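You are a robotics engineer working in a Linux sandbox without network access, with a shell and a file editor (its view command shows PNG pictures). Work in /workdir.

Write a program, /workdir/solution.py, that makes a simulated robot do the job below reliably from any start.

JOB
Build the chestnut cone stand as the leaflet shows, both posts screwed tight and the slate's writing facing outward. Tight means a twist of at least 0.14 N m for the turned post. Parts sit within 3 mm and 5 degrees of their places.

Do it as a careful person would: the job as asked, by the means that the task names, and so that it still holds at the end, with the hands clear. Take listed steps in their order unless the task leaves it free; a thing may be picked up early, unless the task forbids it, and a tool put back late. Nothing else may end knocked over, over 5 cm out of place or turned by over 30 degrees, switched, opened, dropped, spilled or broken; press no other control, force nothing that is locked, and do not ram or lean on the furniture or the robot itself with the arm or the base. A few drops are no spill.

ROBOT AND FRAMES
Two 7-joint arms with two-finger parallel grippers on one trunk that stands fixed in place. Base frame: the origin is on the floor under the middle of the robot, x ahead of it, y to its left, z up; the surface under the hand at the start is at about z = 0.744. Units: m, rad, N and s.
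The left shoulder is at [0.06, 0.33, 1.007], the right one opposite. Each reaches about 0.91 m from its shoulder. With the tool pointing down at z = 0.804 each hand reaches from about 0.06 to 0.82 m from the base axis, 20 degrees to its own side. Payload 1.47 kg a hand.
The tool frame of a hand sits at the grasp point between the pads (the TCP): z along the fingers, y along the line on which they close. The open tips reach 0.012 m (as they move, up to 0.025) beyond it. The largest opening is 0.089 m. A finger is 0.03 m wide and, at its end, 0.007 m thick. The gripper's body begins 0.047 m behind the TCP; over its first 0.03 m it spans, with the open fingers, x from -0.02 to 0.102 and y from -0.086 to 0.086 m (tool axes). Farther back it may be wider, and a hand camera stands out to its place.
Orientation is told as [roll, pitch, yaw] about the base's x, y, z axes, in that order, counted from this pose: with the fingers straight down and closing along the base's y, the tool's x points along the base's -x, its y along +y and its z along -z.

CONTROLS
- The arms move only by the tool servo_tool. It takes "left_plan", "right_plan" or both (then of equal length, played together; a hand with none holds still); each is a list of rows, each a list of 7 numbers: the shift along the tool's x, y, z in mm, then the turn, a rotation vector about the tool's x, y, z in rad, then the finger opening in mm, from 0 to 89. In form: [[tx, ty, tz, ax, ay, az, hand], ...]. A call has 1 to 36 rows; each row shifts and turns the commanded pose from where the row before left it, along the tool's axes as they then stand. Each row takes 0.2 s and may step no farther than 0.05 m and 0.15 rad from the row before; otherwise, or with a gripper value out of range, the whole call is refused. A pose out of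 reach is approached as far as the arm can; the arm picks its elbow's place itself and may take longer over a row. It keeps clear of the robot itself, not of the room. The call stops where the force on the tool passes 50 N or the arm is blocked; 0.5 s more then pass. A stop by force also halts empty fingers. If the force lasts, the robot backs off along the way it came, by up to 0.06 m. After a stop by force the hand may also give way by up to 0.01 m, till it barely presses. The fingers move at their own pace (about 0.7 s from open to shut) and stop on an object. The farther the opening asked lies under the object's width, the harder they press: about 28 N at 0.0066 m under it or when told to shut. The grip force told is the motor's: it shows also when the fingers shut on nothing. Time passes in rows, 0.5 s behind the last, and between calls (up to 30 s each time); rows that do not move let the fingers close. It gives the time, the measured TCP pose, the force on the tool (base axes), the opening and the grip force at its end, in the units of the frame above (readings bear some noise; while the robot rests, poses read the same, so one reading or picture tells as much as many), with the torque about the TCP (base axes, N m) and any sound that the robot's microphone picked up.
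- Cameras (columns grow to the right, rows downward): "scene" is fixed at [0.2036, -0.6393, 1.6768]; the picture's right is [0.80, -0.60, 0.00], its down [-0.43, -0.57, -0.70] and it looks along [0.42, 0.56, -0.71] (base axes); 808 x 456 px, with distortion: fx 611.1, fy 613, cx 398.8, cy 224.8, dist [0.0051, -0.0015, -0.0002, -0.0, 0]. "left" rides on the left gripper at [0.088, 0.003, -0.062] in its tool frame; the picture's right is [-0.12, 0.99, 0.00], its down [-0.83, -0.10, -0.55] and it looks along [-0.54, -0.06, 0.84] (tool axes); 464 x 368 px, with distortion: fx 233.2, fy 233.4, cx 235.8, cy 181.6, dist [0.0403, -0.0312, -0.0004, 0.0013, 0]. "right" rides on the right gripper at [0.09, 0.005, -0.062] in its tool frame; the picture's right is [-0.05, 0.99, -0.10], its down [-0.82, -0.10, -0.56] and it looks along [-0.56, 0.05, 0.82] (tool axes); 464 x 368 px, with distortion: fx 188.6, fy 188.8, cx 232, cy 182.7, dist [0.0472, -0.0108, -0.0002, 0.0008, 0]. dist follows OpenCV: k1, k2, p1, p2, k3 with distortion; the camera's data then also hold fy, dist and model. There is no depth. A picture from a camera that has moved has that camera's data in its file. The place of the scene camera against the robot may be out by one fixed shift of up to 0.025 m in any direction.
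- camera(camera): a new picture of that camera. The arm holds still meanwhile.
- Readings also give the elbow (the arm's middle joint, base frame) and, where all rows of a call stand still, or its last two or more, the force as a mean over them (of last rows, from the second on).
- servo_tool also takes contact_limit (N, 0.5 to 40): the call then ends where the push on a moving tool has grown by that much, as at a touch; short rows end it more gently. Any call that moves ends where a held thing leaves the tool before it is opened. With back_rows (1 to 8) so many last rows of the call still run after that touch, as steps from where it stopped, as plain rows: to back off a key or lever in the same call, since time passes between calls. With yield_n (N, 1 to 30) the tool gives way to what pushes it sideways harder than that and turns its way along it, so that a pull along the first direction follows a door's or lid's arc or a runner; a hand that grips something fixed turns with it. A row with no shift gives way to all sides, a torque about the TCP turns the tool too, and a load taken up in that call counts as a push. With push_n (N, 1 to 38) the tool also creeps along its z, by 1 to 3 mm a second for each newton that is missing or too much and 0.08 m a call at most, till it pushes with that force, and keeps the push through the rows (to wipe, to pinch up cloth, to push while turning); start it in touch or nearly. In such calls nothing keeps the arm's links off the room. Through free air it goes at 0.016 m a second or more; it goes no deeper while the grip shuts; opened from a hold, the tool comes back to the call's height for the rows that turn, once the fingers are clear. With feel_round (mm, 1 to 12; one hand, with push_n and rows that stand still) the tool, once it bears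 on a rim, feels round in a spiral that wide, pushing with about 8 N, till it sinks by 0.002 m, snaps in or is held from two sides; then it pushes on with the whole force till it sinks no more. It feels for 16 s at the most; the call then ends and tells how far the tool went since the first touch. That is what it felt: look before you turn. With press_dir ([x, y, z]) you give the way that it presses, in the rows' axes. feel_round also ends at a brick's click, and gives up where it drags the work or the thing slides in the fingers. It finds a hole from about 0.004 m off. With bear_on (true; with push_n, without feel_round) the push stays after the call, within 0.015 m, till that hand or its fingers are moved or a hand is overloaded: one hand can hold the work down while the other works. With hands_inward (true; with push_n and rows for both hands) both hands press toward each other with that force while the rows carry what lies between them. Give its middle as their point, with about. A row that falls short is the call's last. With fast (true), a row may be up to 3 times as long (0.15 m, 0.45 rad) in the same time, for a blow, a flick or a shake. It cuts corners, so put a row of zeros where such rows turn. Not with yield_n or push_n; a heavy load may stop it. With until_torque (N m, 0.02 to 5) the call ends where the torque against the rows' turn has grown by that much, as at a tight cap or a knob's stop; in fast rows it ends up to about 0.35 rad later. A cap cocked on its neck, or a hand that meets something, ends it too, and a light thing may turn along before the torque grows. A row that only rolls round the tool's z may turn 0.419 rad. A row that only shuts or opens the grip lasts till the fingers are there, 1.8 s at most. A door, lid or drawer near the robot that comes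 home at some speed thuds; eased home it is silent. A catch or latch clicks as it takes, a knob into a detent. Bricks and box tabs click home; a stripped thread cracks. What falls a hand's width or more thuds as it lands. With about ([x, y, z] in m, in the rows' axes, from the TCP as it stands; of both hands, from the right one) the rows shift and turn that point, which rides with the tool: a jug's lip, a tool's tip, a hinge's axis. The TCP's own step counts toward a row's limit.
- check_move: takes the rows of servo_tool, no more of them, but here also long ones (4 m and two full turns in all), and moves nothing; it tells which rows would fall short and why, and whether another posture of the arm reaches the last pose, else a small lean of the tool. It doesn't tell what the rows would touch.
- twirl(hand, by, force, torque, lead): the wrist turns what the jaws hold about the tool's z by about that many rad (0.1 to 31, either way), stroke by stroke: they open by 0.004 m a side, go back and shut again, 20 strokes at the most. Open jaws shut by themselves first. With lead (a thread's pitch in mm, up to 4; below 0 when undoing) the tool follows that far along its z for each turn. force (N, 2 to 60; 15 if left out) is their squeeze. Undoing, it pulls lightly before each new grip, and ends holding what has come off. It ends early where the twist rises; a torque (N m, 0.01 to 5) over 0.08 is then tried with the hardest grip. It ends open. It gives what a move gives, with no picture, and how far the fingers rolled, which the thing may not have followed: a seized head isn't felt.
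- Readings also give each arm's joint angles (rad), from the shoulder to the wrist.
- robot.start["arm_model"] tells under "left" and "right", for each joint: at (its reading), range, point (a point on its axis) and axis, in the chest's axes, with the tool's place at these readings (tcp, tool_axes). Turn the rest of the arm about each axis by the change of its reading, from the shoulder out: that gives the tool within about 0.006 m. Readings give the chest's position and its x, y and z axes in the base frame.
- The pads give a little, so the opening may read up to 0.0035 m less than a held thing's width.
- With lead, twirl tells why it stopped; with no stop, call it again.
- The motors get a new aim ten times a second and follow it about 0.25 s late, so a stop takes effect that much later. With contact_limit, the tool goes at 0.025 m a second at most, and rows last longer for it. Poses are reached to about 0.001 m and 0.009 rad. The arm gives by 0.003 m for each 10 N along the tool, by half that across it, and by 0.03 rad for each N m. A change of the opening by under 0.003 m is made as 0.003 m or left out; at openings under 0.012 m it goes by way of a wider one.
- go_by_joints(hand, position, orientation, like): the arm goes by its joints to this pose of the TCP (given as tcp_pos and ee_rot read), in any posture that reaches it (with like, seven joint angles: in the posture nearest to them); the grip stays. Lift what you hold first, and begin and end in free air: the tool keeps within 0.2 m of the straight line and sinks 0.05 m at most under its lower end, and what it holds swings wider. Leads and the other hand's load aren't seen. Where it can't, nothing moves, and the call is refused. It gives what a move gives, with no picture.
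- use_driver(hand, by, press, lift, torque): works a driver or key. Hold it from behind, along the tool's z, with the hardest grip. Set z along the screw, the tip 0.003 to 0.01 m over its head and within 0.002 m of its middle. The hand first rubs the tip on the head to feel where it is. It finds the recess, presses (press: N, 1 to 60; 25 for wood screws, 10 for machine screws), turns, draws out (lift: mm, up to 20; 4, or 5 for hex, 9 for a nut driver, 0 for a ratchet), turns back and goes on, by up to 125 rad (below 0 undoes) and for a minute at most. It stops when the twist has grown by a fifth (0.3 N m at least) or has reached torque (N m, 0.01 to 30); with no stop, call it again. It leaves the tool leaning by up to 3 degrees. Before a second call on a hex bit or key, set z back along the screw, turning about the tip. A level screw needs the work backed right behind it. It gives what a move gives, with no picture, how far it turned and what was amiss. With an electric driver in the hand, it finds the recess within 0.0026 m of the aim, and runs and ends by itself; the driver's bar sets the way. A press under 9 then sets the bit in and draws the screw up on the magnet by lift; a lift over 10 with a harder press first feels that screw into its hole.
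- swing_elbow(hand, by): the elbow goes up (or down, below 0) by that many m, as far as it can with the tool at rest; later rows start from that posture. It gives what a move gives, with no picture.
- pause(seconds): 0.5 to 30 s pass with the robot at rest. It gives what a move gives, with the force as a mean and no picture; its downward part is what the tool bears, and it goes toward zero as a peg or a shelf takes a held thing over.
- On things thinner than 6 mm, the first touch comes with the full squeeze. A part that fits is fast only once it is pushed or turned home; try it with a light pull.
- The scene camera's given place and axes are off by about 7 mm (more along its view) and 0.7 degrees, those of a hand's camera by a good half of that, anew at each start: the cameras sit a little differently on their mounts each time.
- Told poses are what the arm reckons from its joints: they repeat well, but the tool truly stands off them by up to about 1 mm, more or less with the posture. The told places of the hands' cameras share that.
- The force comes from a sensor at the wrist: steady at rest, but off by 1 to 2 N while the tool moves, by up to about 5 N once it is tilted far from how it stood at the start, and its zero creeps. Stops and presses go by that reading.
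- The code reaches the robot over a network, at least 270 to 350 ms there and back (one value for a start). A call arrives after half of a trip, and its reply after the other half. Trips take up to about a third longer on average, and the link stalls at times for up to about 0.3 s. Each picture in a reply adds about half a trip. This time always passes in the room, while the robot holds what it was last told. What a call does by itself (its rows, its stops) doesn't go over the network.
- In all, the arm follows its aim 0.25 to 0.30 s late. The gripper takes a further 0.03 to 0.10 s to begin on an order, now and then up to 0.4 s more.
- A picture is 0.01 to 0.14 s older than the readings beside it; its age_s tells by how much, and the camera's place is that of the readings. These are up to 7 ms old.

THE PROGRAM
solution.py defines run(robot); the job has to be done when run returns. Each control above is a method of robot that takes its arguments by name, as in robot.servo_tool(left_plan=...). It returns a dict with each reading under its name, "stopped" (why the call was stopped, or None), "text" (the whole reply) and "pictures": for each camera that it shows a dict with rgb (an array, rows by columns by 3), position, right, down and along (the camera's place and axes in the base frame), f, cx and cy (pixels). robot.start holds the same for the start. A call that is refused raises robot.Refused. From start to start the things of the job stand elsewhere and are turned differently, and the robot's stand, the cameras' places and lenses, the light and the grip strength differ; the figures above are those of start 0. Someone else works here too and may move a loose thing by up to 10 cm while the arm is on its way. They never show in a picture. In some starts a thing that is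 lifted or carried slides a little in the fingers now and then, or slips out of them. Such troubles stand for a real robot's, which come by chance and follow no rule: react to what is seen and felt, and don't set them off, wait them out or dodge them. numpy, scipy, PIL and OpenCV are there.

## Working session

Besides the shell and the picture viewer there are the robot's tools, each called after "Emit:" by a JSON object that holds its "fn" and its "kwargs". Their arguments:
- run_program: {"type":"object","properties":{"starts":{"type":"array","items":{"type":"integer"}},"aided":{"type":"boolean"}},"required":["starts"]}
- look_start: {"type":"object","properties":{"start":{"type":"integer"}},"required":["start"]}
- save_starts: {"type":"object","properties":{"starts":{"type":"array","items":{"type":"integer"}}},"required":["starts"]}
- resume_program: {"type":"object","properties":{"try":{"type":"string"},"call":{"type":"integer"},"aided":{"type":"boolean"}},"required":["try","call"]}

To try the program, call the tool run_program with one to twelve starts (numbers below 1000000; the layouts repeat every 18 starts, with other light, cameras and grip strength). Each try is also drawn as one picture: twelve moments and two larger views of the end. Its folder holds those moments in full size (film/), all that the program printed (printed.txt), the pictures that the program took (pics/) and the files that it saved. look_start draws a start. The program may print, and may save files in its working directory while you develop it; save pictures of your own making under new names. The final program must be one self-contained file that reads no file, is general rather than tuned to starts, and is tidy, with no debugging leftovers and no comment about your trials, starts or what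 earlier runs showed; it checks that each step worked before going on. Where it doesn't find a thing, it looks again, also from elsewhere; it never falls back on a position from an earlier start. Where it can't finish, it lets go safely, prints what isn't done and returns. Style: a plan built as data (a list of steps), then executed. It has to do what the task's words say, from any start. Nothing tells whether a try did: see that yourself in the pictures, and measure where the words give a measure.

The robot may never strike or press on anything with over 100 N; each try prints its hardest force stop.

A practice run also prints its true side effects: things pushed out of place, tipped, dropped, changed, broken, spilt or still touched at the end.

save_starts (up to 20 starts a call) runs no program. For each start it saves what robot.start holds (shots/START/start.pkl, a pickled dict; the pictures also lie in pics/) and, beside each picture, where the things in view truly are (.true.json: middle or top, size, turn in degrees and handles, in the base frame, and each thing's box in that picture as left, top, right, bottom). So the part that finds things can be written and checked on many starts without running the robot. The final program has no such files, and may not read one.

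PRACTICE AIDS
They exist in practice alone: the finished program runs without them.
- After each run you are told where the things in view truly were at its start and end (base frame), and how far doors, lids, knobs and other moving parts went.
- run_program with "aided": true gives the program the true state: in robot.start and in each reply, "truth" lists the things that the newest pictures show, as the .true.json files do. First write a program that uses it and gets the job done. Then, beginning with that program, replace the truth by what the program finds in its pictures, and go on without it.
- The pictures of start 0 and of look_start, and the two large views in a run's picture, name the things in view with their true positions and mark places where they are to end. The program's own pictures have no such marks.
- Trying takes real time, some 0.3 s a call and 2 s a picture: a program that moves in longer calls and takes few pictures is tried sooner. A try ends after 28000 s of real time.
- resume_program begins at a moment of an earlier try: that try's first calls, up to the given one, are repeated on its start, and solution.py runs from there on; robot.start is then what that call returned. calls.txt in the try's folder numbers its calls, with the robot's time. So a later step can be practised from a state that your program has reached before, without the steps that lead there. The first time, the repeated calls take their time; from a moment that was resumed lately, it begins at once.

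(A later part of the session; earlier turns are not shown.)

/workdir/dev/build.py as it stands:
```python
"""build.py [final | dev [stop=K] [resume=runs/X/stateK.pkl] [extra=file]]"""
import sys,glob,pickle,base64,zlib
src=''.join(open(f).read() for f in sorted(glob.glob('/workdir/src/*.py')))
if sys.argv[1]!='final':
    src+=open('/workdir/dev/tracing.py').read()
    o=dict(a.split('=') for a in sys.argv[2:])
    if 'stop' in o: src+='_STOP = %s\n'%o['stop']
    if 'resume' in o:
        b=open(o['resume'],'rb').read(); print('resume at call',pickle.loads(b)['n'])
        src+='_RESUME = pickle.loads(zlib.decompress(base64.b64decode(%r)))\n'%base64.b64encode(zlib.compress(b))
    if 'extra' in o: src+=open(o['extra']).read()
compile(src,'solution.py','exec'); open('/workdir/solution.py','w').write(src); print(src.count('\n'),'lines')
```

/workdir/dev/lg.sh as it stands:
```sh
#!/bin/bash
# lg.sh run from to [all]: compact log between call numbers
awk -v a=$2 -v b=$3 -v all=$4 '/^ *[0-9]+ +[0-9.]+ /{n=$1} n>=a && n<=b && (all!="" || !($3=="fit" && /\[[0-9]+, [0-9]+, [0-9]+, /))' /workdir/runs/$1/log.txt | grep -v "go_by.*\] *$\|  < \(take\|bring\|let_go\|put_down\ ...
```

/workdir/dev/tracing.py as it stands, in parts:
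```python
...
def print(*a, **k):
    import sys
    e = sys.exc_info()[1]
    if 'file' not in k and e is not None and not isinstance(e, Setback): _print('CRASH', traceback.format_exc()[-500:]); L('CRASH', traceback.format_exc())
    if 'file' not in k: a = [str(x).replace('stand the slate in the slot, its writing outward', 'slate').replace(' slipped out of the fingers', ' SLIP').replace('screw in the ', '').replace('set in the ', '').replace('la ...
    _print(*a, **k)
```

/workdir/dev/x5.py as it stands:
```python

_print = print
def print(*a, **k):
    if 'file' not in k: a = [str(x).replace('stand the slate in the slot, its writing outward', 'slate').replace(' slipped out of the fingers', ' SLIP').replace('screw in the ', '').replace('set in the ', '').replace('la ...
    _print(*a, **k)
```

Emit:
{"fn": "run_program", "kwargs": {"starts": [85,87,88,89,90,91,92,93,94,95,96,97]}}

```text
start 85: the program ran to its end; ended at 978 s after 330 calls; force stops 0; side effects: none; picture: runs/043_start85/film.png
truly, at the start (base frame, m): marble foot middle [0.643, 0.058, 0.759], turned 37.0 degrees; holed rail middle [0.847, 0.164, 0.75], turned 91.0 degrees; paper cone middle [0.702, 0.271, 0.758], turned 103.0 degrees; paper cone middle [0.697, 0.35, 0.758], turned 96.0 degrees; paper cone middle [0.687, 0.445, 0.758], turned 102.0 degrees; price slate middle [0.831, -0.299, 0.778], turned 101.0 degrees; turned post middle [0.653, -0.228, 0.756], turned -162.0 degrees; turned post middle [0.759, -0.306, 0.756], turned 91.0 degrees
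truly, at the end (base frame, m): marble foot middle [0.63, 0.073, 0.759], turned 37.0 degrees; holed rail middle [0.622, 0.084, 0.852], turned 37.0 degrees; paper cone middle [0.622, 0.085, 0.835], turned 82.0 degrees; paper cone middle [0.564, 0.038, 0.835], turned 97.0 degrees; paper cone middle [0.681, 0.128, 0.835], turned -8.0 degrees; price slate middle [0.653, 0.043, 0.786], turned 37.0 degrees; turned post middle [0.514, 0.002, 0.816], turned -25.0 degrees; turned post middle [0.73, 0.166, 0.816], turned 42.0 degrees
The stand is built.

start 87: the program ran to its end; ended at 946 s after 327 calls; force stops 0; side effects: none; picture: runs/043_start87/film.png
truly, at the start (base frame, m): marble foot middle [0.613, -0.022, 0.755], turned -39.0 degrees; holed rail middle [0.833, -0.051, 0.745], turned 98.0 degrees; paper cone middle [0.695, 0.202, 0.754], turned 90.0 degrees; paper cone middle [0.717, 0.273, 0.754], turned 103.0 degrees; paper cone middle [0.707, 0.386, 0.754], turned 79.0 degrees; price slate middle [0.848, -0.361, 0.774], turned 93.0 degrees; turned post middle [0.656, -0.287, 0.751], turned 165.0 degrees; turned post middle [0.475, -0.296, 0.751], turned 51.0 degrees
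truly, at the end (base frame, m): marble foot middle [0.599, -0.04, 0.755], turned -38.0 degrees; holed rail middle [0.609, -0.029, 0.852], turned 142.0 degrees; paper cone middle [0.67, -0.078, 0.834], turned -8.0 degrees; paper cone middle [0.548, 0.021, 0.834], turned -38.0 degrees; paper cone middle [0.608, -0.029, 0.834], turned -23.0 degrees; price slate middle [0.575, -0.071, 0.783], turned -38.0 degrees; turned post middle [0.72, -0.116, 0.814], turned 108.0 degrees; turned post middle [0.497, 0.058, 0.814], turned -101.0 degrees
The stand is built.

start 88: the program ran to its end; ended at 1108 s after 411 calls; force stops 0; side effects: none; picture: runs/043_start88/film.png
truly, at the start (base frame, m): marble foot middle [0.561, -0.006, 0.764], turned 153.0 degrees; holed rail middle [0.867, -0.076, 0.754], turned -103.0 degrees; paper cone middle [0.712, 0.183, 0.764], turned 107.0 degrees; paper cone middle [0.9, -0.354, 0.764], turned 180.0 degrees; paper cone middle [0.674, 0.4, 0.764], turned 112.0 degrees; price slate middle [0.691, 0.29, 0.785], turned 7.0 degrees; turned post middle [0.682, -0.26, 0.761], turned 90.0 degrees; turned post middle [0.594, -0.266, 0.761], turned -160.0 degrees; slate holder middle [0.691, 0.29, 0.756], turned -173.0 degrees
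truly, at the end (base frame, m): marble foot middle [0.561, -0.005, 0.764], turned 153.0 degrees; holed rail middle [0.554, -0.018, 0.868], turned -27.0 degrees; paper cone middle [0.554, -0.017, 0.848], turned -58.0 degrees; paper cone middle [0.48, 0.02, 0.848], turned 137.0 degrees; paper cone middle [0.627, -0.055, 0.848], turned -11.0 degrees; price slate middle [0.579, 0.032, 0.794], turned 153.0 degrees; turned post middle [0.687, -0.087, 0.827], turned 10.0 degrees; turned post middle [0.421, 0.049, 0.827], turned -48.0 degrees
set in the second cone: the cone is not where it was
set in the second cone: the cone is not seen where the fingers should hold it
set in the second cone: there is no way to bring the cone to its place
The stand is built.

start 89: the program ran to its end; ended at 944 s after 342 calls; force stops 0; side effects: none; picture: runs/043_start89/film.png
truly, at the start (base frame, m): marble foot middle [0.582, -0.099, 0.761], turned -128.0 degrees; holed rail middle [0.847, -0.148, 0.751], turned -110.0 degrees; paper cone middle [0.707, 0.152, 0.76], turned 99.0 degrees; paper cone middle [0.706, 0.223, 0.76], turned 102.0 degrees; paper cone middle [0.725, 0.337, 0.76], turned 89.0 degrees; price slate middle [0.865, -0.399, 0.78], turned 64.0 degrees; turned post middle [0.715, -0.384, 0.757], turned 100.0 degrees; turned post middle [0.489, -0.353, 0.757], turned 132.0 degrees
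truly, at the end (base frame, m): marble foot middle [0.576, -0.096, 0.761], turned -129.0 degrees; holed rail middle [0.588, -0.105, 0.858], turned 51.0 degrees; paper cone middle [0.588, -0.104, 0.839], turned 81.0 degrees; paper cone middle [0.54, -0.165, 0.839], turned 81.0 degrees; paper cone middle [0.637, -0.043, 0.839], turned 6.0 degrees; price slate middle [0.546, -0.071, 0.789], turned -129.0 degrees; turned post middle [0.499, -0.215, 0.82], turned 169.0 degrees; turned post middle [0.676, 0.005, 0.82], turned 173.0 degrees
The stand is built.

start 90: the program ran to its end; ended at 975 s after 331 calls; force stops 0; side effects: none; picture: runs/043_start90/film.png
truly, at the start (base frame, m): marble foot middle [0.563, -0.015, 0.761], turned -133.0 degrees; holed rail middle [0.832, -0.015, 0.751], turned 95.0 degrees; paper cone middle [0.73, 0.222, 0.76], turned 78.0 degrees; paper cone middle [0.736, 0.307, 0.76], turned 88.0 degrees; paper cone middle [0.712, 0.391, 0.76], turned 106.0 degrees; price slate middle [0.829, -0.302, 0.782], turned 88.0 degrees; turned post middle [0.677, -0.335, 0.757], turned 129.0 degrees; turned post middle [0.555, -0.313, 0.757], turned 163.0 degrees
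truly, at the end (base frame, m): marble foot middle [0.563, -0.015, 0.761], turned -133.0 degrees; holed rail middle [0.575, -0.026, 0.866], turned -133.0 degrees; paper cone middle [0.518, -0.086, 0.846], turned 92.0 degrees; paper cone middle [0.573, -0.027, 0.846], turned 92.0 degrees; paper cone middle [0.631, 0.036, 0.846], turned 2.0 degrees; price slate middle [0.532, 0.013, 0.792], turned -133.0 degrees; turned post middle [0.47, -0.137, 0.825], turned 134.0 degrees; turned post middle [0.679, 0.085, 0.825], turned 15.0 degrees
The stand is built.

start 91: the program ran to its end; ended at 1087 s after 408 calls; force stops 1, the hardest at 123 N; side effects: none; picture: runs/043_start91/film.png
truly, at the start (base frame, m): marble foot middle [0.476, 0.117, 0.746], turned -27.0 degrees; holed rail middle [0.748, 0.066, 0.737], turned -80.0 degrees; paper cone middle [0.641, 0.295, 0.745], turned 114.0 degrees; paper cone middle [0.635, 0.388, 0.745], turned 100.0 degrees; paper cone middle [0.74, -0.289, 0.745], turned -165.0 degrees; price slate middle [0.619, 0.492, 0.764], turned 2.0 degrees; turned post middle [0.54, -0.067, 0.743], turned 53.0 degrees; turned post middle [0.484, -0.177, 0.743], turned -137.0 degrees; slate holder middle [0.619, 0.492, 0.739], turned -178.0 degrees
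truly, at the end (base frame, m): marble foot middle [0.476, 0.118, 0.746], turned -27.0 degrees; holed rail middle [0.483, 0.131, 0.838], turned -27.0 degrees; paper cone middle [0.549, 0.096, 0.821], turned -13.0 degrees; paper cone middle [0.483, 0.131, 0.821], turned 2.0 degrees; paper cone middle [0.417, 0.166, 0.821], turned 153.0 degrees; price slate middle [0.46, 0.085, 0.773], turned -27.0 degrees; turned post middle [0.364, 0.192, 0.802], turned 25.0 degrees; turned post middle [0.602, 0.069, 0.802], turned -176.0 degrees
set in the third cone: the cone slipped out of the fingers
stand the slate in the slot, its writing outward: the slate does not sit in its place
The stand is built.

start 92: the program ran to its end; ended at 956 s after 336 calls; force stops 0; side effects: none; picture: runs/043_start92/film.png
truly, at the start (base frame, m): marble foot middle [0.594, 0.085, 0.75], turned -10.0 degrees; holed rail middle [0.88, -0.106, 0.739], turned 78.0 degrees; paper cone middle [0.724, 0.271, 0.749], turned 83.0 degrees; paper cone middle [0.71, 0.371, 0.749], turned 73.0 degrees; paper cone middle [0.686, 0.433, 0.749], turned 87.0 degrees; price slate middle [0.747, -0.347, 0.771], turned 114.0 degrees; turned post middle [0.502, -0.284, 0.746], turned -5.0 degrees; turned post middle [0.717, -0.093, 0.746], turned -44.0 degrees
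truly, at the end (base frame, m): marble foot middle [0.555, 0.093, 0.75], turned -9.0 degrees; holed rail middle [0.559, 0.108, 0.855], turned 171.0 degrees; paper cone middle [0.64, 0.095, 0.835], turned -10.0 degrees; paper cone middle [0.477, 0.121, 0.835], turned -9.0 degrees; paper cone middle [0.559, 0.108, 0.835], turned 6.0 degrees; price slate middle [0.549, 0.051, 0.78], turned -9.0 degrees; turned post middle [0.408, 0.133, 0.813], turned 62.0 degrees; turned post middle [0.708, 0.083, 0.813], turned 93.0 degrees
The stand is built.

start 93: the program ran to its end; ended at 910 s after 311 calls; force stops 0; side effects: none; picture: runs/043_start93/film.png
truly, at the start (base frame, m): marble foot middle [0.546, -0.049, 0.75], turned -138.0 degrees; holed rail middle [0.797, -0.119, 0.741], turned 87.0 degrees; paper cone middle [0.684, 0.2, 0.749], turned 108.0 degrees; paper cone middle [0.701, -0.367, 0.749], turned 153.0 degrees; paper cone middle [0.697, 0.3, 0.749], turned -82.0 degrees; price slate middle [0.713, 0.396, 0.769], turned -175.0 degrees; turned post middle [0.546, -0.5, 0.747], turned 97.0 degrees; turned post middle [0.559, -0.292, 0.747], turned 133.0 degrees
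truly, at the end (base frame, m): marble foot middle [0.546, -0.049, 0.75], turned -138.0 degrees; holed rail middle [0.555, -0.059, 0.843], turned 43.0 degrees; paper cone middle [0.499, -0.109, 0.826], turned 87.0 degrees; paper cone middle [0.61, -0.009, 0.826], turned -168.0 degrees; paper cone middle [0.554, -0.059, 0.826], turned 87.0 degrees; price slate middle [0.521, -0.021, 0.777], turned -138.0 degrees; turned post middle [0.455, -0.15, 0.807], turned -27.0 degrees
The stand is built.

start 94: the program ran to its end; ended at 1198 s after 486 calls; force stops 0; side effects: none; picture: runs/043_start94/film.png
truly, at the start (base frame, m): marble foot middle [0.594, 0.032, 0.747], turned 163.0 degrees; holed rail middle [0.824, -0.154, 0.737], turned 71.0 degrees; paper cone middle [0.686, -0.468, 0.746], turned -17.0 degrees; paper cone middle [0.715, 0.228, 0.746], turned 87.0 degrees; paper cone middle [0.715, 0.293, 0.746], turned 93.0 degrees; price slate middle [0.716, 0.142, 0.766], turned 166.0 degrees; turned post middle [0.615, -0.178, 0.743], turned 131.0 degrees; turned post middle [0.702, -0.118, 0.743], turned 9.0 degrees; slate holder middle [0.716, 0.142, 0.739], turned -14.0 degrees
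truly, at the end (base frame, m): marble foot middle [0.538, 0.049, 0.747], turned 163.0 degrees; holed rail middle [0.535, 0.035, 0.842], turned 163.0 degrees; paper cone middle [0.606, 0.013, 0.824], turned -33.0 degrees; paper cone middle [0.463, 0.057, 0.824], turned -17.0 degrees; paper cone middle [0.534, 0.035, 0.824], turned -17.0 degrees; price slate middle [0.549, 0.085, 0.774], turned 163.0 degrees; turned post middle [0.403, 0.075, 0.804], turned -164.0 degrees; turned post middle [0.666, -0.004, 0.804], turned -99.0 degrees
screw in the second post: the post slipped out of the fingers
screw in the second post: the post slipped out of the fingers
set in the first cone: the cone slipped out of the fingers
stand the slate in the slot, its writing outward: OpenCV(4.12.0) /io/opencv/modules/imgproc/src/imgwarp.cpp:1703: error: (-215:Assertion failed) !_map1.empty() in function 'remap'

The stand is built.

start 95: the program ran to its end; ended at 1038 s after 365 calls; force stops 0; side effects: none; picture: runs/043_start95/film.png
truly, at the start (base frame, m): marble foot middle [0.617, 0.105, 0.76], turned -63.0 degrees; holed rail middle [0.836, 0.041, 0.751], turned 83.0 degrees; paper cone middle [0.679, 0.321, 0.76], turned 78.0 degrees; paper cone middle [0.685, 0.521, 0.76], turned 83.0 degrees; paper cone middle [0.765, -0.288, 0.76], turned 11.0 degrees; price slate middle [0.69, 0.391, 0.779], turned -176.0 degrees; turned post middle [0.597, -0.247, 0.757], turned -87.0 degrees; turned post middle [0.864, -0.18, 0.757], turned 51.0 degrees
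truly, at the end (base frame, m): marble foot middle [0.605, 0.1, 0.76], turned -63.0 degrees; holed rail middle [0.618, 0.106, 0.856], turned 117.0 degrees; paper cone middle [0.653, 0.038, 0.838], turned -18.0 degrees; paper cone middle [0.617, 0.107, 0.837], turned -17.0 degrees; paper cone middle [0.583, 0.173, 0.838], turned 73.0 degrees; price slate middle [0.571, 0.082, 0.788], turned -63.0 degrees; turned post middle [0.554, 0.23, 0.818], turned 17.0 degrees; turned post middle [0.681, -0.016, 0.818], turned -50.0 degrees
The stand is built.

start 96: the program ran to its end; ended at 1016 s after 352 calls; force stops 0; side effects: none; picture: runs/043_start96/film.png
truly, at the start (base frame, m): marble foot middle [0.595, -0.037, 0.76], turned 52.0 degrees; holed rail middle [0.751, -0.117, 0.75], turned 76.0 degrees; paper cone middle [0.729, 0.195, 0.759], turned 94.0 degrees; paper cone middle [0.699, 0.279, 0.759], turned 88.0 degrees; paper cone middle [0.721, 0.373, 0.759], turned 95.0 degrees; price slate middle [0.809, -0.38, 0.78], turned 113.0 degrees; turned post middle [0.683, -0.367, 0.756], turned 179.0 degrees; turned post middle [0.546, -0.356, 0.756], turned -64.0 degrees
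truly, at the end (base frame, m): marble foot middle [0.595, -0.037, 0.76], turned 52.0 degrees; holed rail middle [0.584, -0.028, 0.859], turned 52.0 degrees; paper cone middle [0.535, -0.092, 0.84], turned 82.0 degrees; paper cone middle [0.634, 0.035, 0.84], turned 7.0 degrees; paper cone middle [0.584, -0.029, 0.84], turned 97.0 degrees; price slate middle [0.627, -0.062, 0.788], turned 52.0 degrees; turned post middle [0.672, 0.086, 0.82], turned 24.0 degrees; turned post middle [0.495, -0.142, 0.82], turned 44.0 degrees
screw in the first post: the post slipped out of the fingers
screw in the second post: the post is not where it was
The stand is built.

start 97: the program ran to its end; ended at 458 s after 258 calls; force stops 0; side effects: none; picture: runs/043_start97/film.png
truly, at the start (base frame, m): marble foot middle [0.685, -0.004, 0.76], turned -78.0 degrees; holed rail middle [0.856, 0.087, 0.75], turned -91.0 degrees; paper cone middle [0.676, 0.288, 0.76], turned 101.0 degrees; paper cone middle [0.67, 0.38, 0.76], turned 95.0 degrees; paper cone middle [0.672, 0.493, 0.76], turned 82.0 degrees; price slate middle [0.856, -0.177, 0.78], turned 96.0 degrees; turned post middle [0.612, -0.222, 0.757], turned -170.0 degrees; turned post middle [0.566, -0.349, 0.757], turned -71.0 degrees
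truly, at the end (base frame, m): marble foot middle [0.685, -0.004, 0.76], turned -78.0 degrees; holed rail middle [0.856, 0.087, 0.75], turned -91.0 degrees; paper cone middle [0.676, 0.288, 0.76], turned 101.0 degrees; paper cone middle [0.67, 0.38, 0.76], turned 95.0 degrees; paper cone middle [0.672, 0.493, 0.76], turned 82.0 degrees; price slate middle [0.856, -0.177, 0.78], turned 96.0 degrees; turned post middle [0.612, -0.222, 0.757], turned -170.0 degrees; turned post middle [0.521, -0.319, 0.757], turned -174.0 degrees
screw in the first post: the fingers did not close on the post
screw in the first post: the post is not where it was
screw in the first post: the post is not where it was
screw in the first post: the post is not where it was
screw in the first post: the post is not where it was
screw in the first post: the post is not where it was
screw in the first post: the post is not where it was
screw in the first post: the post is not where it was
screw in the first post: the post is not where it was
screw in the first post: the post is not where it was
screw in the first post: the post is not where it was
screw in the first post: the post is not where it was
screw in the first post: the post is not where it was
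screw in the first post: the post is not where it was
Not done: screw in the first post; screw in the second post; lay the rail on the posts; set in the first cone; set in the second cone; set in the third cone; stand the slate in the slot, its writing outward; look the stand over
```

```bash
cd /workdir && ls runs/043_start91; cat runs/043_start91/printed.txt; awk 'NR>225' runs/043_start91/calls.txt | awk '{printf "%s:%s%s ", $1, $2, substr($4,1,1)}' | fold -w 4000; echo; ls runs/043_start91/pics | grep png | tr '\n' ' ' | sed 's/.png//g'; cat runs/043_start91/pics/$(ls runs/043_start91/pics | grep json | tail -1) | tr -d ' \n' | cut -c1-600
```

```text
calls.txt
film
film.png
pics
printed.txt
solution.py
set in the third cone: the cone slipped out of the fingers
stand the slate in the slot, its writing outward: the slate does not sit in its place
The stand is built.
226:685.6g 227:687.0s 228:687.3c 229:689.9g 230:691.5g 231:691.9c 232:699.6g 233:699.9c 234:703.8g 235:704.2c 236:707.9s 237:710.9g 238:711.2c 239:712.7s 240:716.4s 241:717.6s 242:719.1s 243:720.7s 244:723.1s 245:727.9s 246:732.3s 247:736.8s 248:741.2s 249:743.2s 250:746.1g 251:746.4c 252:746.8c 253:748.7s 254:753.3s 255:757.1s 256:757.5c 257:757.9c 258:760.0s 259:761.0s 260:763.2s 261:763.6c 262:764.1c 263:765.9s 264:767.9s 265:768.2c 266:768.7c 267:772.3g 268:776.0s 269:778.3g 270:780.7g 271:782.8g 272:783.1c 273:787.2s 274:789.8g 275:790.1c 276:791.6s 277:795.2s 278:796.7s 279:799.2s 280:807.7s 281:815.7s 282:823.7s 283:826.0s 284:828.9g 285:831.5g 286:832.7s 287:833.0c 288:833.5c 289:835.3s 290:837.5s 291:838.8s 292:840.8s 293:842.4s 294:844.8s 295:846.9s 296:849.4g 297:852.2g 298:853.9g 299:855.6g 300:858.6g 301:861.8g 302:863.9g 303:866.2s 304:866.6c 305:868.6g 306:870.9g 307:872.2g 308:872.6c 309:874.3g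 310:876.4g 311:878.4g 312:879.6g 313:881.5g 314:881.8c 315:884.4g 316:886.1g 317:886.4c 318:888.4g 319:890.0g 320:890.4c 321:893.0g 322:894.6g 323:895.0c 324:897.1g 325:898.6g 326:902.6g 327:902.9c 328:906.1g 329:908.3g 330:910.7g 331:911.0c 332:913.0g 333:913.3c 334:916.7s 335:919.6g 336:919.9c 337:924.8s 338:927.9s 339:930.0s 340:932.0g 341:934.6g 342:936.3g 343:937.5g 344:940.1g 345:941.7s 346:942.0c 347:944.6g 348:946.4g 349:946.7c 350:949.5g 351:951.9g 352:952.2c 353:954.8g 354:956.4g 355:956.7c 356:975.8g 357:976.2c 358:979.4g 359:979.7c 360:998.1g 361:1000.4g 362:1003.3g 363:1005.8g 364:1006.1c 365:1008.4g 366:1010.9g 367:1012.1g 368:1014.0g 369:1016.5g 370:1017.7g 371:1018.0c 372:1020.8g 373:1021.1c 374:1023.9s 375:1026.2g 376:1026.5c 377:1027.8s 378:1031.5s 379:1032.9s 380:1035.9s 381:1037.5s 382:1040.1s 383:1042.2s 384:1043.8g 385:1046.9g 386:1049.6g 387:1052.0g 388:1054.7g 389:1057.1s 390:1057.4c 391:1059.7g 392:1062.0g 393:1063.4g 394:1063.7c 395:1065.5g 396:1065.8c 397:1068.0g 398:1070.0g 399:1072.8g 400:1074.1g 401:1076.5g 402:1076.8c 403:1079.3g 404:1081.7g 405:1082.8g 406:1083.1c 407:1085.0g 408:1086.7g 
000_left 000_right 000_scene 009_left 012_left 016_right 020_right 023_right 025_right 028_right 030_right 033_right 040_left 043_left 046_left 048_left 051_left 055_left 067_left 068_right 082_left 092_left 093_right 105_left 111_left 121_left 131_left 140_left 141_right 152_left 157_left 167_left 168_right 173_left 174_right 180_left 193_left 194_right 200_left 201_right 208_left 223_left 224_right 230_left 231_right 240_right 257_left 260_left 264_right 267_right 270_right 272_right 275_right 289_right 290_left 294_right 295_left 299_right 300_left 303_right 304_left 311_left 314_left 327_left 328_right 344_left 349_left 355_left 358_left 361_right 364_right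 368_left 372_left 374_left 378_left 388_left 391_left 394_right 397_right 400_right 402_right 407_right 414_left 416_left 419_left 434_left 438_left 440_left 446_left 451_left {"position":[0.4006,-0.0122,0.9987],"right":[-0.9249,0.1286,-0.3577],"down":[-0.2097,0.6122,0.7625],"along":[0.317,0.7802,-0.5393],"f":208.4,"cx":239.0,"cy":187.0,"fy":208.3,"dist":[0.0544,-0.0003,0.0012,0.0006,0],"model":"radial","age_s":0.038}
```

View /workdir/runs/043_start91/film.png

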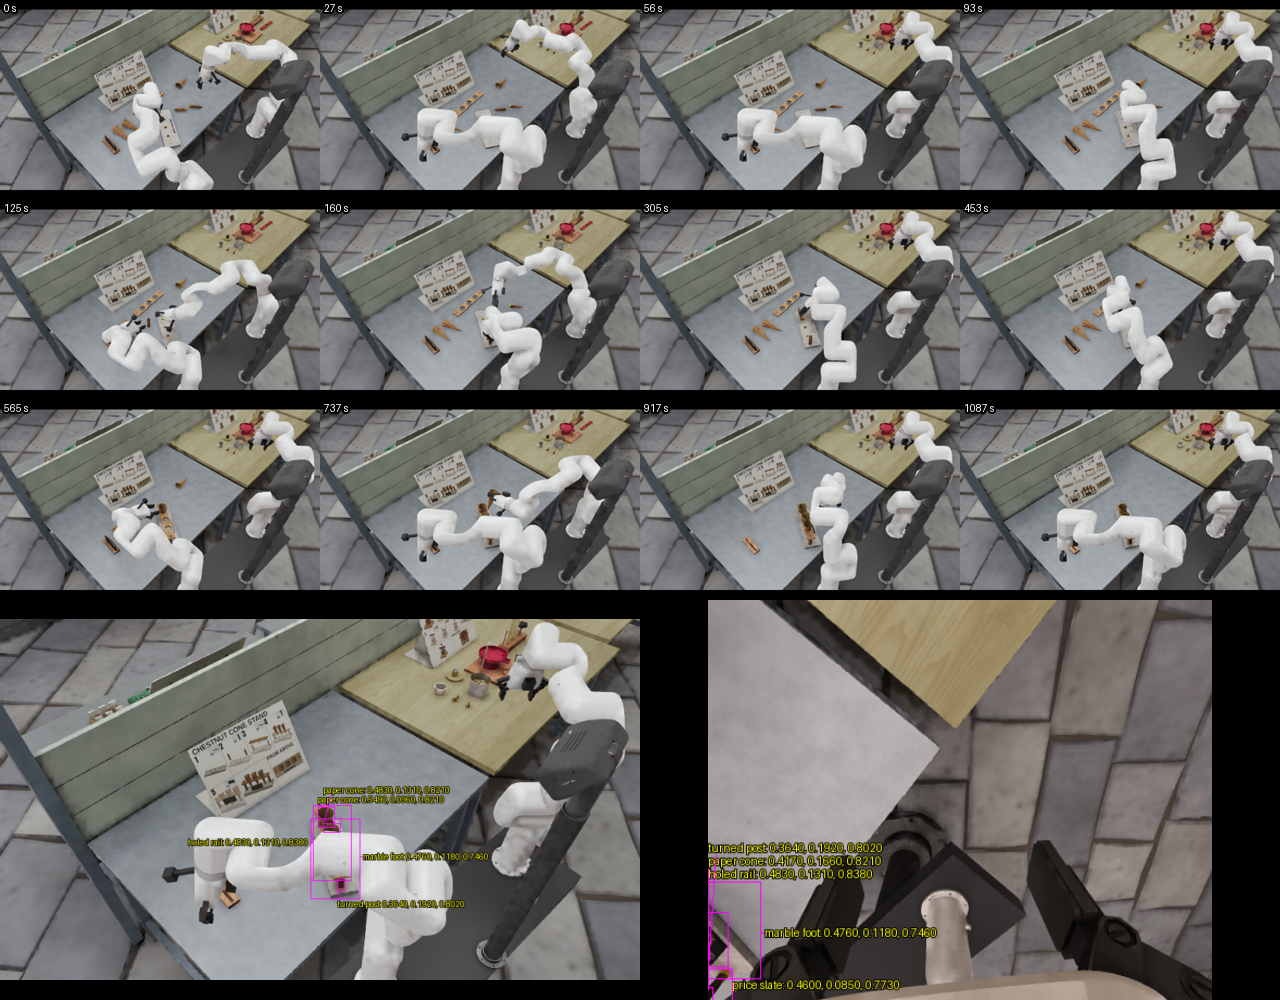

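```bash
cd /workdir && cat > dev/pics.py <<'EOF'
import sys,cv2,glob,numpy as np
run=sys.argv[1]; ims=[]
for n in sys.argv[2:]:
    p=glob.glob(f'/workdir/runs/{run}/pics/{int(n):03d}_*.png')[0]; im=cv2.imread(p)[::-1,::-1].copy(); cv2.putText(im,p.split('/')[-1][:-4],(5,18),0,.6,(0,255,255),2); ims.append(im)
c=min(3,len(ims))
while len(ims)%c: ims.append(0*ims[0])
cv2.imwrite('/tmp/m.jpg',np.vstack([np.hstack(ims[i:i+c]) for i in range(0,len(ims),c)]))
EOF
python3 dev/pics.py 043_start91 344 349 372 378 388 419; cat > solution.py <<'EOF'
def run(robot):
    print(robot.start['stopped']); print(robot.start['text'][:900])
EOF
```

```text
(no output)
```

View /tmp/m.jpg

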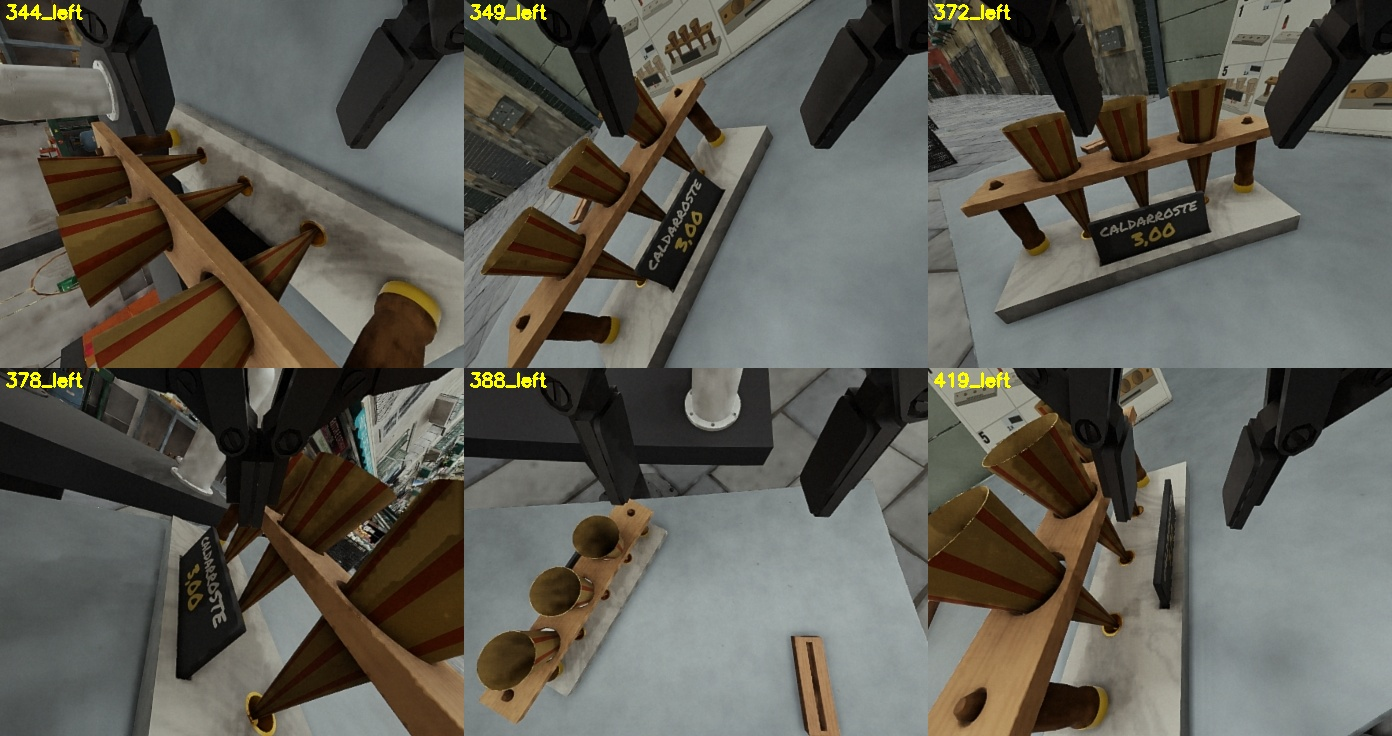

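Emit:
{"fn": "resume_program", "kwargs": {"try": "043_start91", "call": 338}}

```text
start 91: the program ran to its end; ended at 928 s after 0 calls; force stops 1, the hardest at 123 N; side effects: cone slate is still touched; picture: runs/044_start91/film.png
truly, at the start (base frame, m): marble foot middle [0.476, 0.117, 0.746], turned -27.0 degrees; holed rail middle [0.748, 0.066, 0.737], turned -80.0 degrees; paper cone middle [0.641, 0.295, 0.745], turned 114.0 degrees; paper cone middle [0.635, 0.388, 0.745], turned 100.0 degrees; paper cone middle [0.74, -0.289, 0.745], turned -165.0 degrees; price slate middle [0.619, 0.492, 0.764], turned 2.0 degrees; turned post middle [0.54, -0.067, 0.743], turned 53.0 degrees; turned post middle [0.484, -0.177, 0.743], turned -137.0 degrees; slate holder middle [0.619, 0.492, 0.739], turned -178.0 degrees
truly, at the end (base frame, m): marble foot middle [0.476, 0.118, 0.746], turned -27.0 degrees; holed rail middle [0.483, 0.131, 0.838], turned -27.0 degrees; paper cone middle [0.549, 0.096, 0.821], turned -13.0 degrees; paper cone middle [0.483, 0.131, 0.821], turned 2.0 degrees; paper cone middle [0.417, 0.166, 0.821], turned 153.0 degrees; price slate middle [0.458, 0.083, 0.773], turned -27.0 degrees; turned post middle [0.364, 0.192, 0.802], turned 25.0 degrees
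stopped in row 12 (left hand): the force on the tool passed its limit at 123 N (the readings are from after the stop); the commanded pose is now the measured one
clock: 927.9
left_tcp_pos: [0.4517, 0.0742, 0.827]
left_ee_rot: [-0.602, -0.473, 2.656]
left_wrist_force: [0.2, -0.1, 6.2]
left_torque: [-0.05, -0.02, 0.08]
left_gripper_width: 0.0
left_finger_force: 0.1
left_joint angles: [0.731, 0.628, 0.084, 1.637, -0.476, 1.525, 0.365]
left_elbow: [0.2169, 0.183, 1.2128]
right_tcp_pos: [0.363, -0.6133, 1.1401]
right_ee_rot: [0.002, 0.189, 2.391]
right_wrist_force: [-0.1, 0.1, 0.1]
right_torque: [-0.02, 0.0, -0.01]
right_gripper_width: 0.0883
right_finger_force: 0.1
right_joint angles: [-0.721, -0.349, -0.024, 1.946, -0.01, 1.354, 0.007]
right_elbow: [0.0211, -0.2971, 1.2999]
left joints allow a turn about the tool's z of: [3.665, -3.665]
chest position: [-0.0003, -0.0, 1.007]
chest axes: [[1.0, 0.0, 0.0001], [0.0, 1.0, 0.0], [-0.0001, 0.0, 1.0]]
stops so far: 1, the hardest at 123 N
stopped in row 12 (left hand): the force on the tool passed its limi
```

```bash
cd /workdir && awk 'NR>38 && NR<100' runs/043_start97/calls.txt | awk '{printf "%s:%s%s ", $1, $2, substr($4,1,1)}'; echo; ls runs/043_start97/pics | grep png | head -34 | tr '\n' ' ' | sed 's/.png//g'; echo "ATTEMPTS = 3" > /tmp/x5.py; python3 dev/build.py dev stop=2 extra=/tmp/x5.py; cat src/c_vision.py
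```

```text
39:73.0c 40:83.3g 41:85.5g 42:87.0s 43:89.9g 44:90.2c 45:92.5s 46:96.2s 47:98.1s 48:99.4s 49:101.5s 50:104.3g 51:106.2g 52:106.5c 53:109.2g 54:110.8g 55:111.2c 56:113.3g 57:115.9g 58:117.5s 59:117.9c 60:120.5g 61:122.1g 62:122.5c 63:126.3s 64:129.1g 65:129.4c 66:132.4g 67:135.0g 68:135.4c 69:137.2g 70:138.9g 71:139.2c 72:141.5g 73:143.3g 74:145.5s 75:145.9c 76:147.9g 77:149.6g 78:149.9c 79:152.9s 80:155.7g 81:156.0c 82:158.2g 83:160.2g 84:160.5c 85:162.5g 86:164.9g 87:165.3c 88:168.2g 89:170.0g 90:172.2s 91:172.7c 92:175.2g 93:176.9g 94:177.2c 95:180.9s 96:183.6g 97:183.9c 98:186.3g 99:188.9g 
000_left 000_right 000_scene 007_left 011_left 015_right 018_right 021_right 023_right 026_right 028_right 031_right 037_left 040_left 042_left 046_left 048_left 056_right 066_left 070_left 075_right 079_right 083_right 086_left 090_left 095_right 098_right 102_right 105_left 109_left 113_right 117_right 120_right 124_left 2430 lines


# ---------------------------------------------------------------- seeing

def camera_pose(picture):
    axes = Rotation.from_matrix(np.c_[picture['right'], picture['down'], picture['along']]).as_matrix()
    return frame(axes, 1000 * np.array(picture['position']))


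def sample(image, pixels):
    """Reads an image at an array of (column, row) places."""
    spots = np.float32(pixels).reshape(len(pixels), -1, 2)
    return cv2.remap(image, spots, None, cv2.INTER_LINEAR).reshape(pixels.shape[:-1] + image.shape[2:])


class Camera:
    """A hand camera: how it sits on the tool, how that is to be corrected, and the table's colour in it."""

    def __init__(self, picture, tool):
        self.gaze = inv(tool) @ camera_pose(picture) @ turn(X, radians(13))  # the middle of the part without fingers
        self.correction = np.eye(4)
        self.tint = None


class View:
    """One picture as maps of the tones, with the arms' balls as a screen in front of it."""

    def __init__(self, picture, camera, centres, radii):
        self.camera, self.told = camera, camera_pose(picture)
        self.focal, self.axis = np.array([picture['f'], picture['fy']]), np.array([picture['cx'], picture['cy']])
        self.distortion = picture['dist']
        rgb = cv2.GaussianBlur(np.float32(picture['rgb']), (0, 0), 0.6) + 0.1
        if camera.tint is None:
            camera.tint = np.median((rgb / rgb.mean(2, keepdims=True))[40:230, 80:-80], (0, 1))
        self.rgb = rgb / camera.tint
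        red, green, blue = cv2.split(self.rgb)
        self.warmth = (red - blue) / (red + blue + 15)
        self.light = self.rgb.max(2) / np.percentile(self.rgb, 60).astype(np.float32)
        warm = np.clip((self.warmth - 0.09) / 0.12, 0, 1)
        self.tones = np.dstack([warm, np.clip((0.8 - self.light) / 0.2, 0, 1) * (1 - warm),
                                np.clip((self.warmth - 0.015) / 0.03, 0, 1) * (1 - warm),
                                np.clip((green - blue) / np.maximum(red - blue, 1) - 0.3, 0, 1) * warm])
        self.screen = np.zeros(warm.shape, np.float32)
        self.screen[4:-4, 4:-4] = 1e4
        pixels, depth = self.project(centres)
        stretch = norm(centres - self.eye, axis=1) / np.maximum(depth, 1)
        for i in np.argsort(-depth):
            if depth[i] > radii[i] + 10 and stretch[i] < 2:
                size, (u, v) = 2 * self.focal[0] * (radii[i] + 2) / depth[i] + 5, pixels[i] - self.axis
                shape = (pixels[i].tolist(), (size * stretch[i], size), np.degrees(np.arctan2(v, u)))
                cv2.ellipse(self.screen, shape, float(depth[i] - radii[i]), -1)

    @property
    def eye(self):
        return (self.told @ self.camera.correction)[:3, 3]

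    def project(self, points):
        """Pixels and depths of points."""
        pose = self.told @ self.camera.correction
        local = (points - pose[:3, 3]) @ pose[:3, :3]
        flat = local[..., :2] / np.maximum(local[..., 2:], 1)
        k1, k2, p1, p2, _ = self.distortion
        square = np.minimum((flat ** 2).sum(-1, keepdims=True), 2.5)
        gain = 1 + k1 * square + k2 * square ** 2 + 2 * np.clip(flat, -2, 2) @ [[p2], [p1]]
        return (flat * gain + square * [p2, p1]) * self.focal + self.axis, local[..., Z]

    def shows(self, points):
        """Which points lie in the picture and are not behind an arm."""
        pixels, depth = self.project(points)
        return (depth > 30) & (depth < sample(self.screen, np.round(pixels)))

    def zoom(self, thing):
        """Pixels to the mm at a thing's distance."""
        return self.focal[0] / max(norm(thing.centre - self.eye), 100)

    def outline(self, thing):
        rows = thing.outline(place(inv(thing.pose), [self.eye])[0] / thing.scale)
        return rows[rows[:, 10] > 0]

    def pixels(self, thing, points):
        return self.project(place(thing.pose, np.asarray(points) * thing.scale))[0]

    def crossings(self, thing, rows):
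        """The pixels of outline rows, and the directions in the picture that lead out of the thing there."""
        pixels = self.pixels(thing, rows[:, :3])
        along, out = (self.pixels(thing, rows[:, :3] + 0.1 * way) - pixels for way in (rows[:, 3:6], rows[:, 6:9]))
        across = unit(along) @ [[0, 1], [-1, 0]]
        return pixels, across * np.sign((across * out).sum(1, keepdims=True))

    def match(self, thing, others, reach):
        """Looks across the thing's outline, so many pixels each way, for the edges that belong to it."""
        rows = self.outline(thing)
        points = place(thing.pose, rows[:, :3] * thing.scale)
        keep = self.shows(points) if len(rows) else np.zeros(0, bool)
        if keep.any():
            others = [other for other in others if other is not thing and other.distance(thing.centre) < 260]
            sight = unit(self.eye - points)
            keep &= ~meets(others, points, sight)
            keep &= ~meets([other for other in others if other.tone == thing.tone], points, -sight)
        if not keep.any():
            return None
        rows, tone = rows[keep], rows[keep, 9].astype(int)
        pixels, across = self.crossings(thing, rows)
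        steps = np.arange(-reach - 2, reach + 2.1, 0.5)
        strength = self.edge_strength(pixels[:, None] + across[:, None] * steps[:, None], tone)
        offset, peak = nearest_peak(strength, steps[2:-2], reach)
        return Match(rows[:, :3], tone, pixels + across * offset[:, None], across, offset, peak > 0.3)

    def edge_strength(self, lines, tone):
        """Along lines that lead out of a thing: how much each place looks like the end of its tone."""
        def fall(values):
            return cv2.GaussianBlur(values[:, :-4] - values[:, 4:], (5, 1), 0.8)
        tones, light = sample(self.tones, lines), sample(self.light, lines)
        stone = np.hypot(4 * fall(np.log(light + 0.05)), 20 * fall(np.minimum(sample(self.warmth, lines), 0.08)))
        dark = -3 * fall(light) * (tones[:, :-4, DARK] > 0.2)
        return np.choose(tone[:, None], [fall(tones[..., WARM]), dark, stone])


Match = namedtuple('Match', 'points tone pixels across offset found')


def nearest_peak(strength, steps, reach):
    """For each row, the place and height of a strong peak near the middle."""
    rows = np.arange(len(strength))
    at = (strength * np.exp(-0.5 * (steps / reach) ** 2)).argmax(1)
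    for _ in range(3):
        at = np.clip(at, 1, len(steps) - 2)
        before, peak, after = around = strength[rows, at + np.array([[-1], [0], [1]])]
        fine = steps[at] + 0.25 * np.clip((after - before) / np.maximum(2 * peak - before - after, 1e-6), -1, 1)
        at += around.argmax(0) - 1
    return fine, peak


def meets(things, points, directions):
    """Which rays run into one of the things within a hand's length."""
    length, hit = np.full(len(points), 1.0), np.zeros(len(points), bool)
    for _ in range(12 if things else 0):
        free = np.min([thing.distance(points + length[:, None] * directions) for thing in things], 0)
        hit |= free < 0.5 + 0.01 * length
        length = np.minimum(length + np.maximum(free, 4), 170)
    return hit


def adjust(update, spread, things, views, others, reaches, slack=1.0):
    """Finds the numbers with which update() lays the things' outlines on the edges in the views.

    More numbers take up how far blur lets each tone swell and, as slack allows, how far each view is off.
    """
    def misfit(values):
        update(values[:count] * spread)
        swell, errors = 0.2 * values[count:count + 3], dict(zip(views, values[count + 3:].reshape(-1, 3)))
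        misses = [np.zeros(0)]
        for view, thing, m in matches:
            error = slack * errors[view] * np.hypot([0.3, 0.3, 0.2], view.zoom(thing) * np.array([0.6, 0.6, 0.3]))
            miss = ((view.pixels(thing, m.points) + error[:2] - m.pixels) * m.across).sum(1) + swell[m.tone] + error[2]
            misses.append(miss[m.found] / max(slack * view.zoom(thing), 1))
        return np.concatenate(misses)
    count = len(spread)
    numbers = np.zeros(count + 3 + 3 * len(views))
    identity = np.eye(len(numbers))
    for reach in reaches:
        matches = [(view, thing, match) for view, thing in product(views, things)
                   if (match := view.match(thing, others, reach))]
        miss, step = misfit(numbers), 0 * numbers
        slopes = np.array([misfit(numbers + 1e-3 * row) - miss for row in identity]) * 1e3
        for _ in range(5):
            weighted = slopes / (0.25 + ((miss + step @ slopes) / reach) ** 2) / (1 + slack)
            step = -np.linalg.solve(weighted @ slopes.T + identity, weighted @ miss + numbers)
        numbers = numbers + step
        update(numbers[:count] * spread)


def fit(thing, views, others, spread=(8, 8, 0, 0, 0, 0.1), pivot=None, reaches=(9, 6, 3, 2, 1.5)):
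    """Moves a thing onto its outline; spread tells how free it is to shift along and turn about the pivot's axes."""
    pivot, free = shift(*thing.centre) if pivot is None else pivot, np.flatnonzero(spread)
    start = inv(pivot) @ thing.pose

    def update(numbers):
        thing.pose = pivot @ nudge(numbers @ np.eye(6)[free]) @ start
    riders = [other for other in others if other.base is thing and isinstance(thing, Holder)]
    before = agreement(thing, views, others)[0]
    for schedule in (reaches, reaches[-2:]):  # a wide search may be led astray by other edges
        update(np.zeros(len(free)))
        adjust(update, np.array(spread)[free], [thing] + riders, views, others, schedule)
        share, count = agreement(thing, views, others)
        if share > before - 0.05:
            break
    return share, count


def agreement(thing, views, others, within=1.6):
    """The share of the thing's outline that is found where it should be, and how many points were looked at."""
    hits = count = 0
    for view in views:
        limit = within * max(0.7 * view.zoom(thing), 1)
        if match := view.match(thing, others, limit + 1):
            hits, count = hits + (match.found & (abs(match.offset) < limit)).sum(), count + len(match.found)
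    return hits / (count + 2), count


def support(thing, poses, views):
    """For each of many poses near the thing's own, how many points of its outline would lie on edges."""
    total = 0
    for view in views:
        rows = view.outline(thing)
        across = view.crossings(thing, rows)[1] * max(1.5 * view.zoom(thing), 2)
        points = place(poses, rows[:, :3] * thing.scale)
        pixels = view.project(points)[0]
        inside, outside = (sample(view.tones, pixels + side * across)[..., thing.tone] for side in (-1, 1))
        total = total + np.where(view.shows(points), inside - 0.7 * outside, 0.5).sum(1)
    return total


def darkest_pose(slate, start, views):
    """The pose round a start in which the slate covers the most dark and the least light, by a narrowing search."""
    darks = [cv2.morphologyEx(view.tones[..., DARK], cv2.MORPH_CLOSE, np.ones((5, 5))) for view in views]
    spots, middle = slate.scale * grid(range(-60, 61, 12), [0], range(-25, 26, 10)), shift(*slate.scale * slate.middle)
    chance, poses = np.random.default_rng(0), np.array([start @ middle] * 20)
    for size in np.geomspace(1, 0.04, 12):
        poses = np.repeat(poses, 25, 0) @ nudge(chance.normal(0, size, (500, 6)) * [20, 20, 20, 0.8, 0.25, 0.25])
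        points, cover = place(poses, spots), 0
        for view, dark in zip(views, darks):
            area = abs(unit(place(inv(poses), [view.eye])[:, 0])) @ [7 * 60, 130 * 60, 130 * 7]
            cover += area * (view.shows(points) * (sample(dark, view.project(points)[0]) - 0.6)).mean(1)
        poses = poses[np.argsort(-cover)[:20]]
    return poses[0] @ inv(middle)


def table_points(height):
    return np.stack(np.meshgrid(TABLE_X, TABLE_Y, height, indexing='ij'), -1)[:, :, 0]


def from_above(views, layers, height, masks=None):
    """Lays pictures on the level plane at this height; steep, near views count most. Gives sums and weights."""
    points, total, weights = table_points(height), 0, 0
    for i, (view, layer) in enumerate(zip(views, layers)):
        pixels, length = view.project(points)[0], norm(view.eye - points, axis=-1)
        weight = view.shows(points) * ((view.eye[Z] - height) / length) ** 6 * (400 / length) ** 2
        weight = np.float32(weight * (sample(masks[i], pixels) if masks else 1))[..., None]
        total, weights = total + weight * np.atleast_3d(sample(layer, pixels)), weights + weight
    return total, weights


def table_extent(views, level):
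    """For each y, the least and the greatest x at which the bare table top shows."""
    layers = [np.float32((view.warmth < 0.025) & (view.light > 0.3)) for view in views]
    total, weights = from_above(views, layers, level)
    labels = ndimage.label(ndimage.binary_opening((total > 0.5 * weights + 1e-4)[..., 0], np.ones((4, 4))))[0]
    bare = labels == 1 + np.bincount(labels.ravel(), minlength=2)[1:].argmax()
    limits = [np.where(bare, sign * TABLE_X[:, None], sign * 600).max(0) for sign in (-1, 1)]
    front, back = [ndimage.minimum_filter1d(ndimage.maximum_filter1d(limit, 41), 51) for limit in limits]
    return -front, back


def unexplained(view, known):
    """A mask of the picture without the known things."""
    mask = np.ones(view.light.shape, np.float32)
    for thing in known:
        pixels, depth = view.project(place(thing.pose, view.outline(thing)[:, :3] * thing.scale))
        if len(depth) and depth.min() > 30 and thing.tone != STONE:
            cv2.fillConvexPoly(mask, cv2.convexHull(np.int32(pixels)), 0)
    return cv2.erode(mask, np.ones((5, 5)))


def guesses(thing, rest, level, views, known, room, count=4):
    """Yields the likeliest poses of a thing that rests on a level, as pairs of score and pose."""
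    probes, pad = thing.probes(rest), 60
    masks, maps = [unexplained(view, known) for view in views], {}
    for height in set(probes[:, Z]):
        total, weights = from_above(views, [view.tones for view in views], level + height * thing.scale, masks)
        tones = (total + 0.3 * 0.002) / (weights + 0.002)
        maps[height] = [np.pad(tones[..., tone], pad) for tone in (WARM, DARK, STONE, YELLOW)]
    spots, yaws = table_points(level + 12), circle(90 if np.ptp(probes[:, X]) > 60 else 1)
    overhang = -25 if thing.tone == DARK else 30  # the robot's base is as dark as the slate
    taken = (room.inside(spots, overhang) < 0) | (gap(known, spots[:, :, None], 0) < -8)
    scores, (rows, columns) = np.repeat(-np.float32(taken)[None], len(yaws), 0), taken.shape
    for yaw, score in zip(yaws, scores):
        cells = np.round(place(turn(Z, yaw), probes[:, :3] * thing.scale) / CELL).astype(int) + pad
        for (i, j, _), (_, _, height, tone, weight) in zip(cells, probes.tolist()):
            score += weight * maps[height][int(tone)][i:i + rows, j:j + columns]
    for _ in range(count):
        k, i, j = np.unravel_index(scores.argmax(), scores.shape)
        yield scores[k, i, j], shift(TABLE_X[i], TABLE_Y[j], level) @ turn(Z, yaws[k]) @ thing.sized(rest)
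        scores[np.hypot(wrap(yaws - yaws[k])[:, None, None] / 0.8, norm(spots - spots[i, j], axis=-1) / 80) < 1] = -1


def calibrate(foot, views, others):
    """Fits the foot's pose and scale together with the cameras' seats on their hands."""
    cameras = list({view.camera: None for view in views})
    pose, scale, seats = foot.pose, foot.scale, [camera.correction for camera in cameras]

    def update(numbers):
        foot.pose, foot.scale = shift(*numbers[:3]) @ pose @ turn(Z, numbers[3]), scale + numbers[4]
        for camera, seat, twist in zip(cameras, seats, numbers[5:].reshape(-1, 6)):
            camera.correction = seat @ nudge(twist)
    spread = np.array([20, 20, 20, 0.1, 0.1] + [6, 6, 6, 0.012, 0.012, 0.012] * len(cameras))
    adjust(update, spread, [foot], views, others, (12, 9, 6, 4, 2, 1.5, 1.5), slack=0)
```

Emit:
{"fn": "resume_program", "kwargs": {"try": "043_start97", "call": 50}}

```text
start 97: the program ran to its end; ended at 105 s after 0 calls; force stops 0; side effects: none; picture: runs/045_start97/film.png
truly, at the start (base frame, m): marble foot middle [0.685, -0.004, 0.76], turned -78.0 degrees; holed rail middle [0.856, 0.087, 0.75], turned -91.0 degrees; paper cone middle [0.676, 0.288, 0.76], turned 101.0 degrees; paper cone middle [0.67, 0.38, 0.76], turned 95.0 degrees; paper cone middle [0.672, 0.493, 0.76], turned 82.0 degrees; price slate middle [0.856, -0.177, 0.78], turned 96.0 degrees; turned post middle [0.612, -0.222, 0.757], turned -170.0 degrees; turned post middle [0.566, -0.349, 0.757], turned -71.0 degrees
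truly, at the end (base frame, m): marble foot middle [0.685, -0.004, 0.76], turned -78.0 degrees; holed rail middle [0.856, 0.087, 0.75], turned -91.0 degrees; paper cone middle [0.676, 0.288, 0.76], turned 101.0 degrees; paper cone middle [0.67, 0.38, 0.76], turned 95.0 degrees; paper cone middle [0.672, 0.493, 0.76], turned 82.0 degrees; price slate middle [0.856, -0.177, 0.78], turned 96.0 degrees; turned post middle [0.612, -0.222, 0.757], turned -170.0 degrees; turned post middle [0.521, -0.319, 0.757], turned -174.0 degrees
CRASH Counter(), True
                                 ~~~~~^^^^^^^
  File "solution.py", line 2402, in _tinit
    _init(self, robot)
    ~~~~~^^^^^^^^^^^^^
  File "solution.py", line 1090, in __init__
    self.arms = [Arm('left', 1, link, self), Arm('right', -1, link, self)]
                 ~~~^^^^^^^^^^^^^^^^^^^^^^^
  File "solution.py", line 826, in __init__
    self.camera = Camera(link.reading['pictures'][name], self.pose)
                         ~~~~~~~~~~~~~~~~~~~~~~~~^^^^^^
KeyError: 'left'

 ~~~~^^^^^^^
  File "solution.py", line 2286, in run
    scene, attempts, went_well = Scene(robot), Counter(), True
                                 ~~~~~^^^^^^^
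  File "solution.py", line 2402, in _tinit
    _init(self, robot)
    ~~~~~^^^^^^^^^^^^^
  File "solution.py", line 1090, in __init__
    self.arms = [Arm('left', 1, link, self), Arm('right', -1, link, self)]
                 ~~~^^^^^^^^^^^^^^^^^^^^^^^
  File "solution.py", line 826, in __init__
    self.camera = Camera(link.reading['pictures'][name], self.pose)
                         ~~~~~~~~~~~~~~~~~~~~~~~~^^^^^^
KeyError: 'left'
```

```bash
cd /workdir && bash dev/lg.sh 045_start97 0 100 all | grep "post\|SETBACK\|STEP" | head -50; python3 dev/pics.py 043_start97 015 056 075 079 083 095
```

```text
(no output)
```

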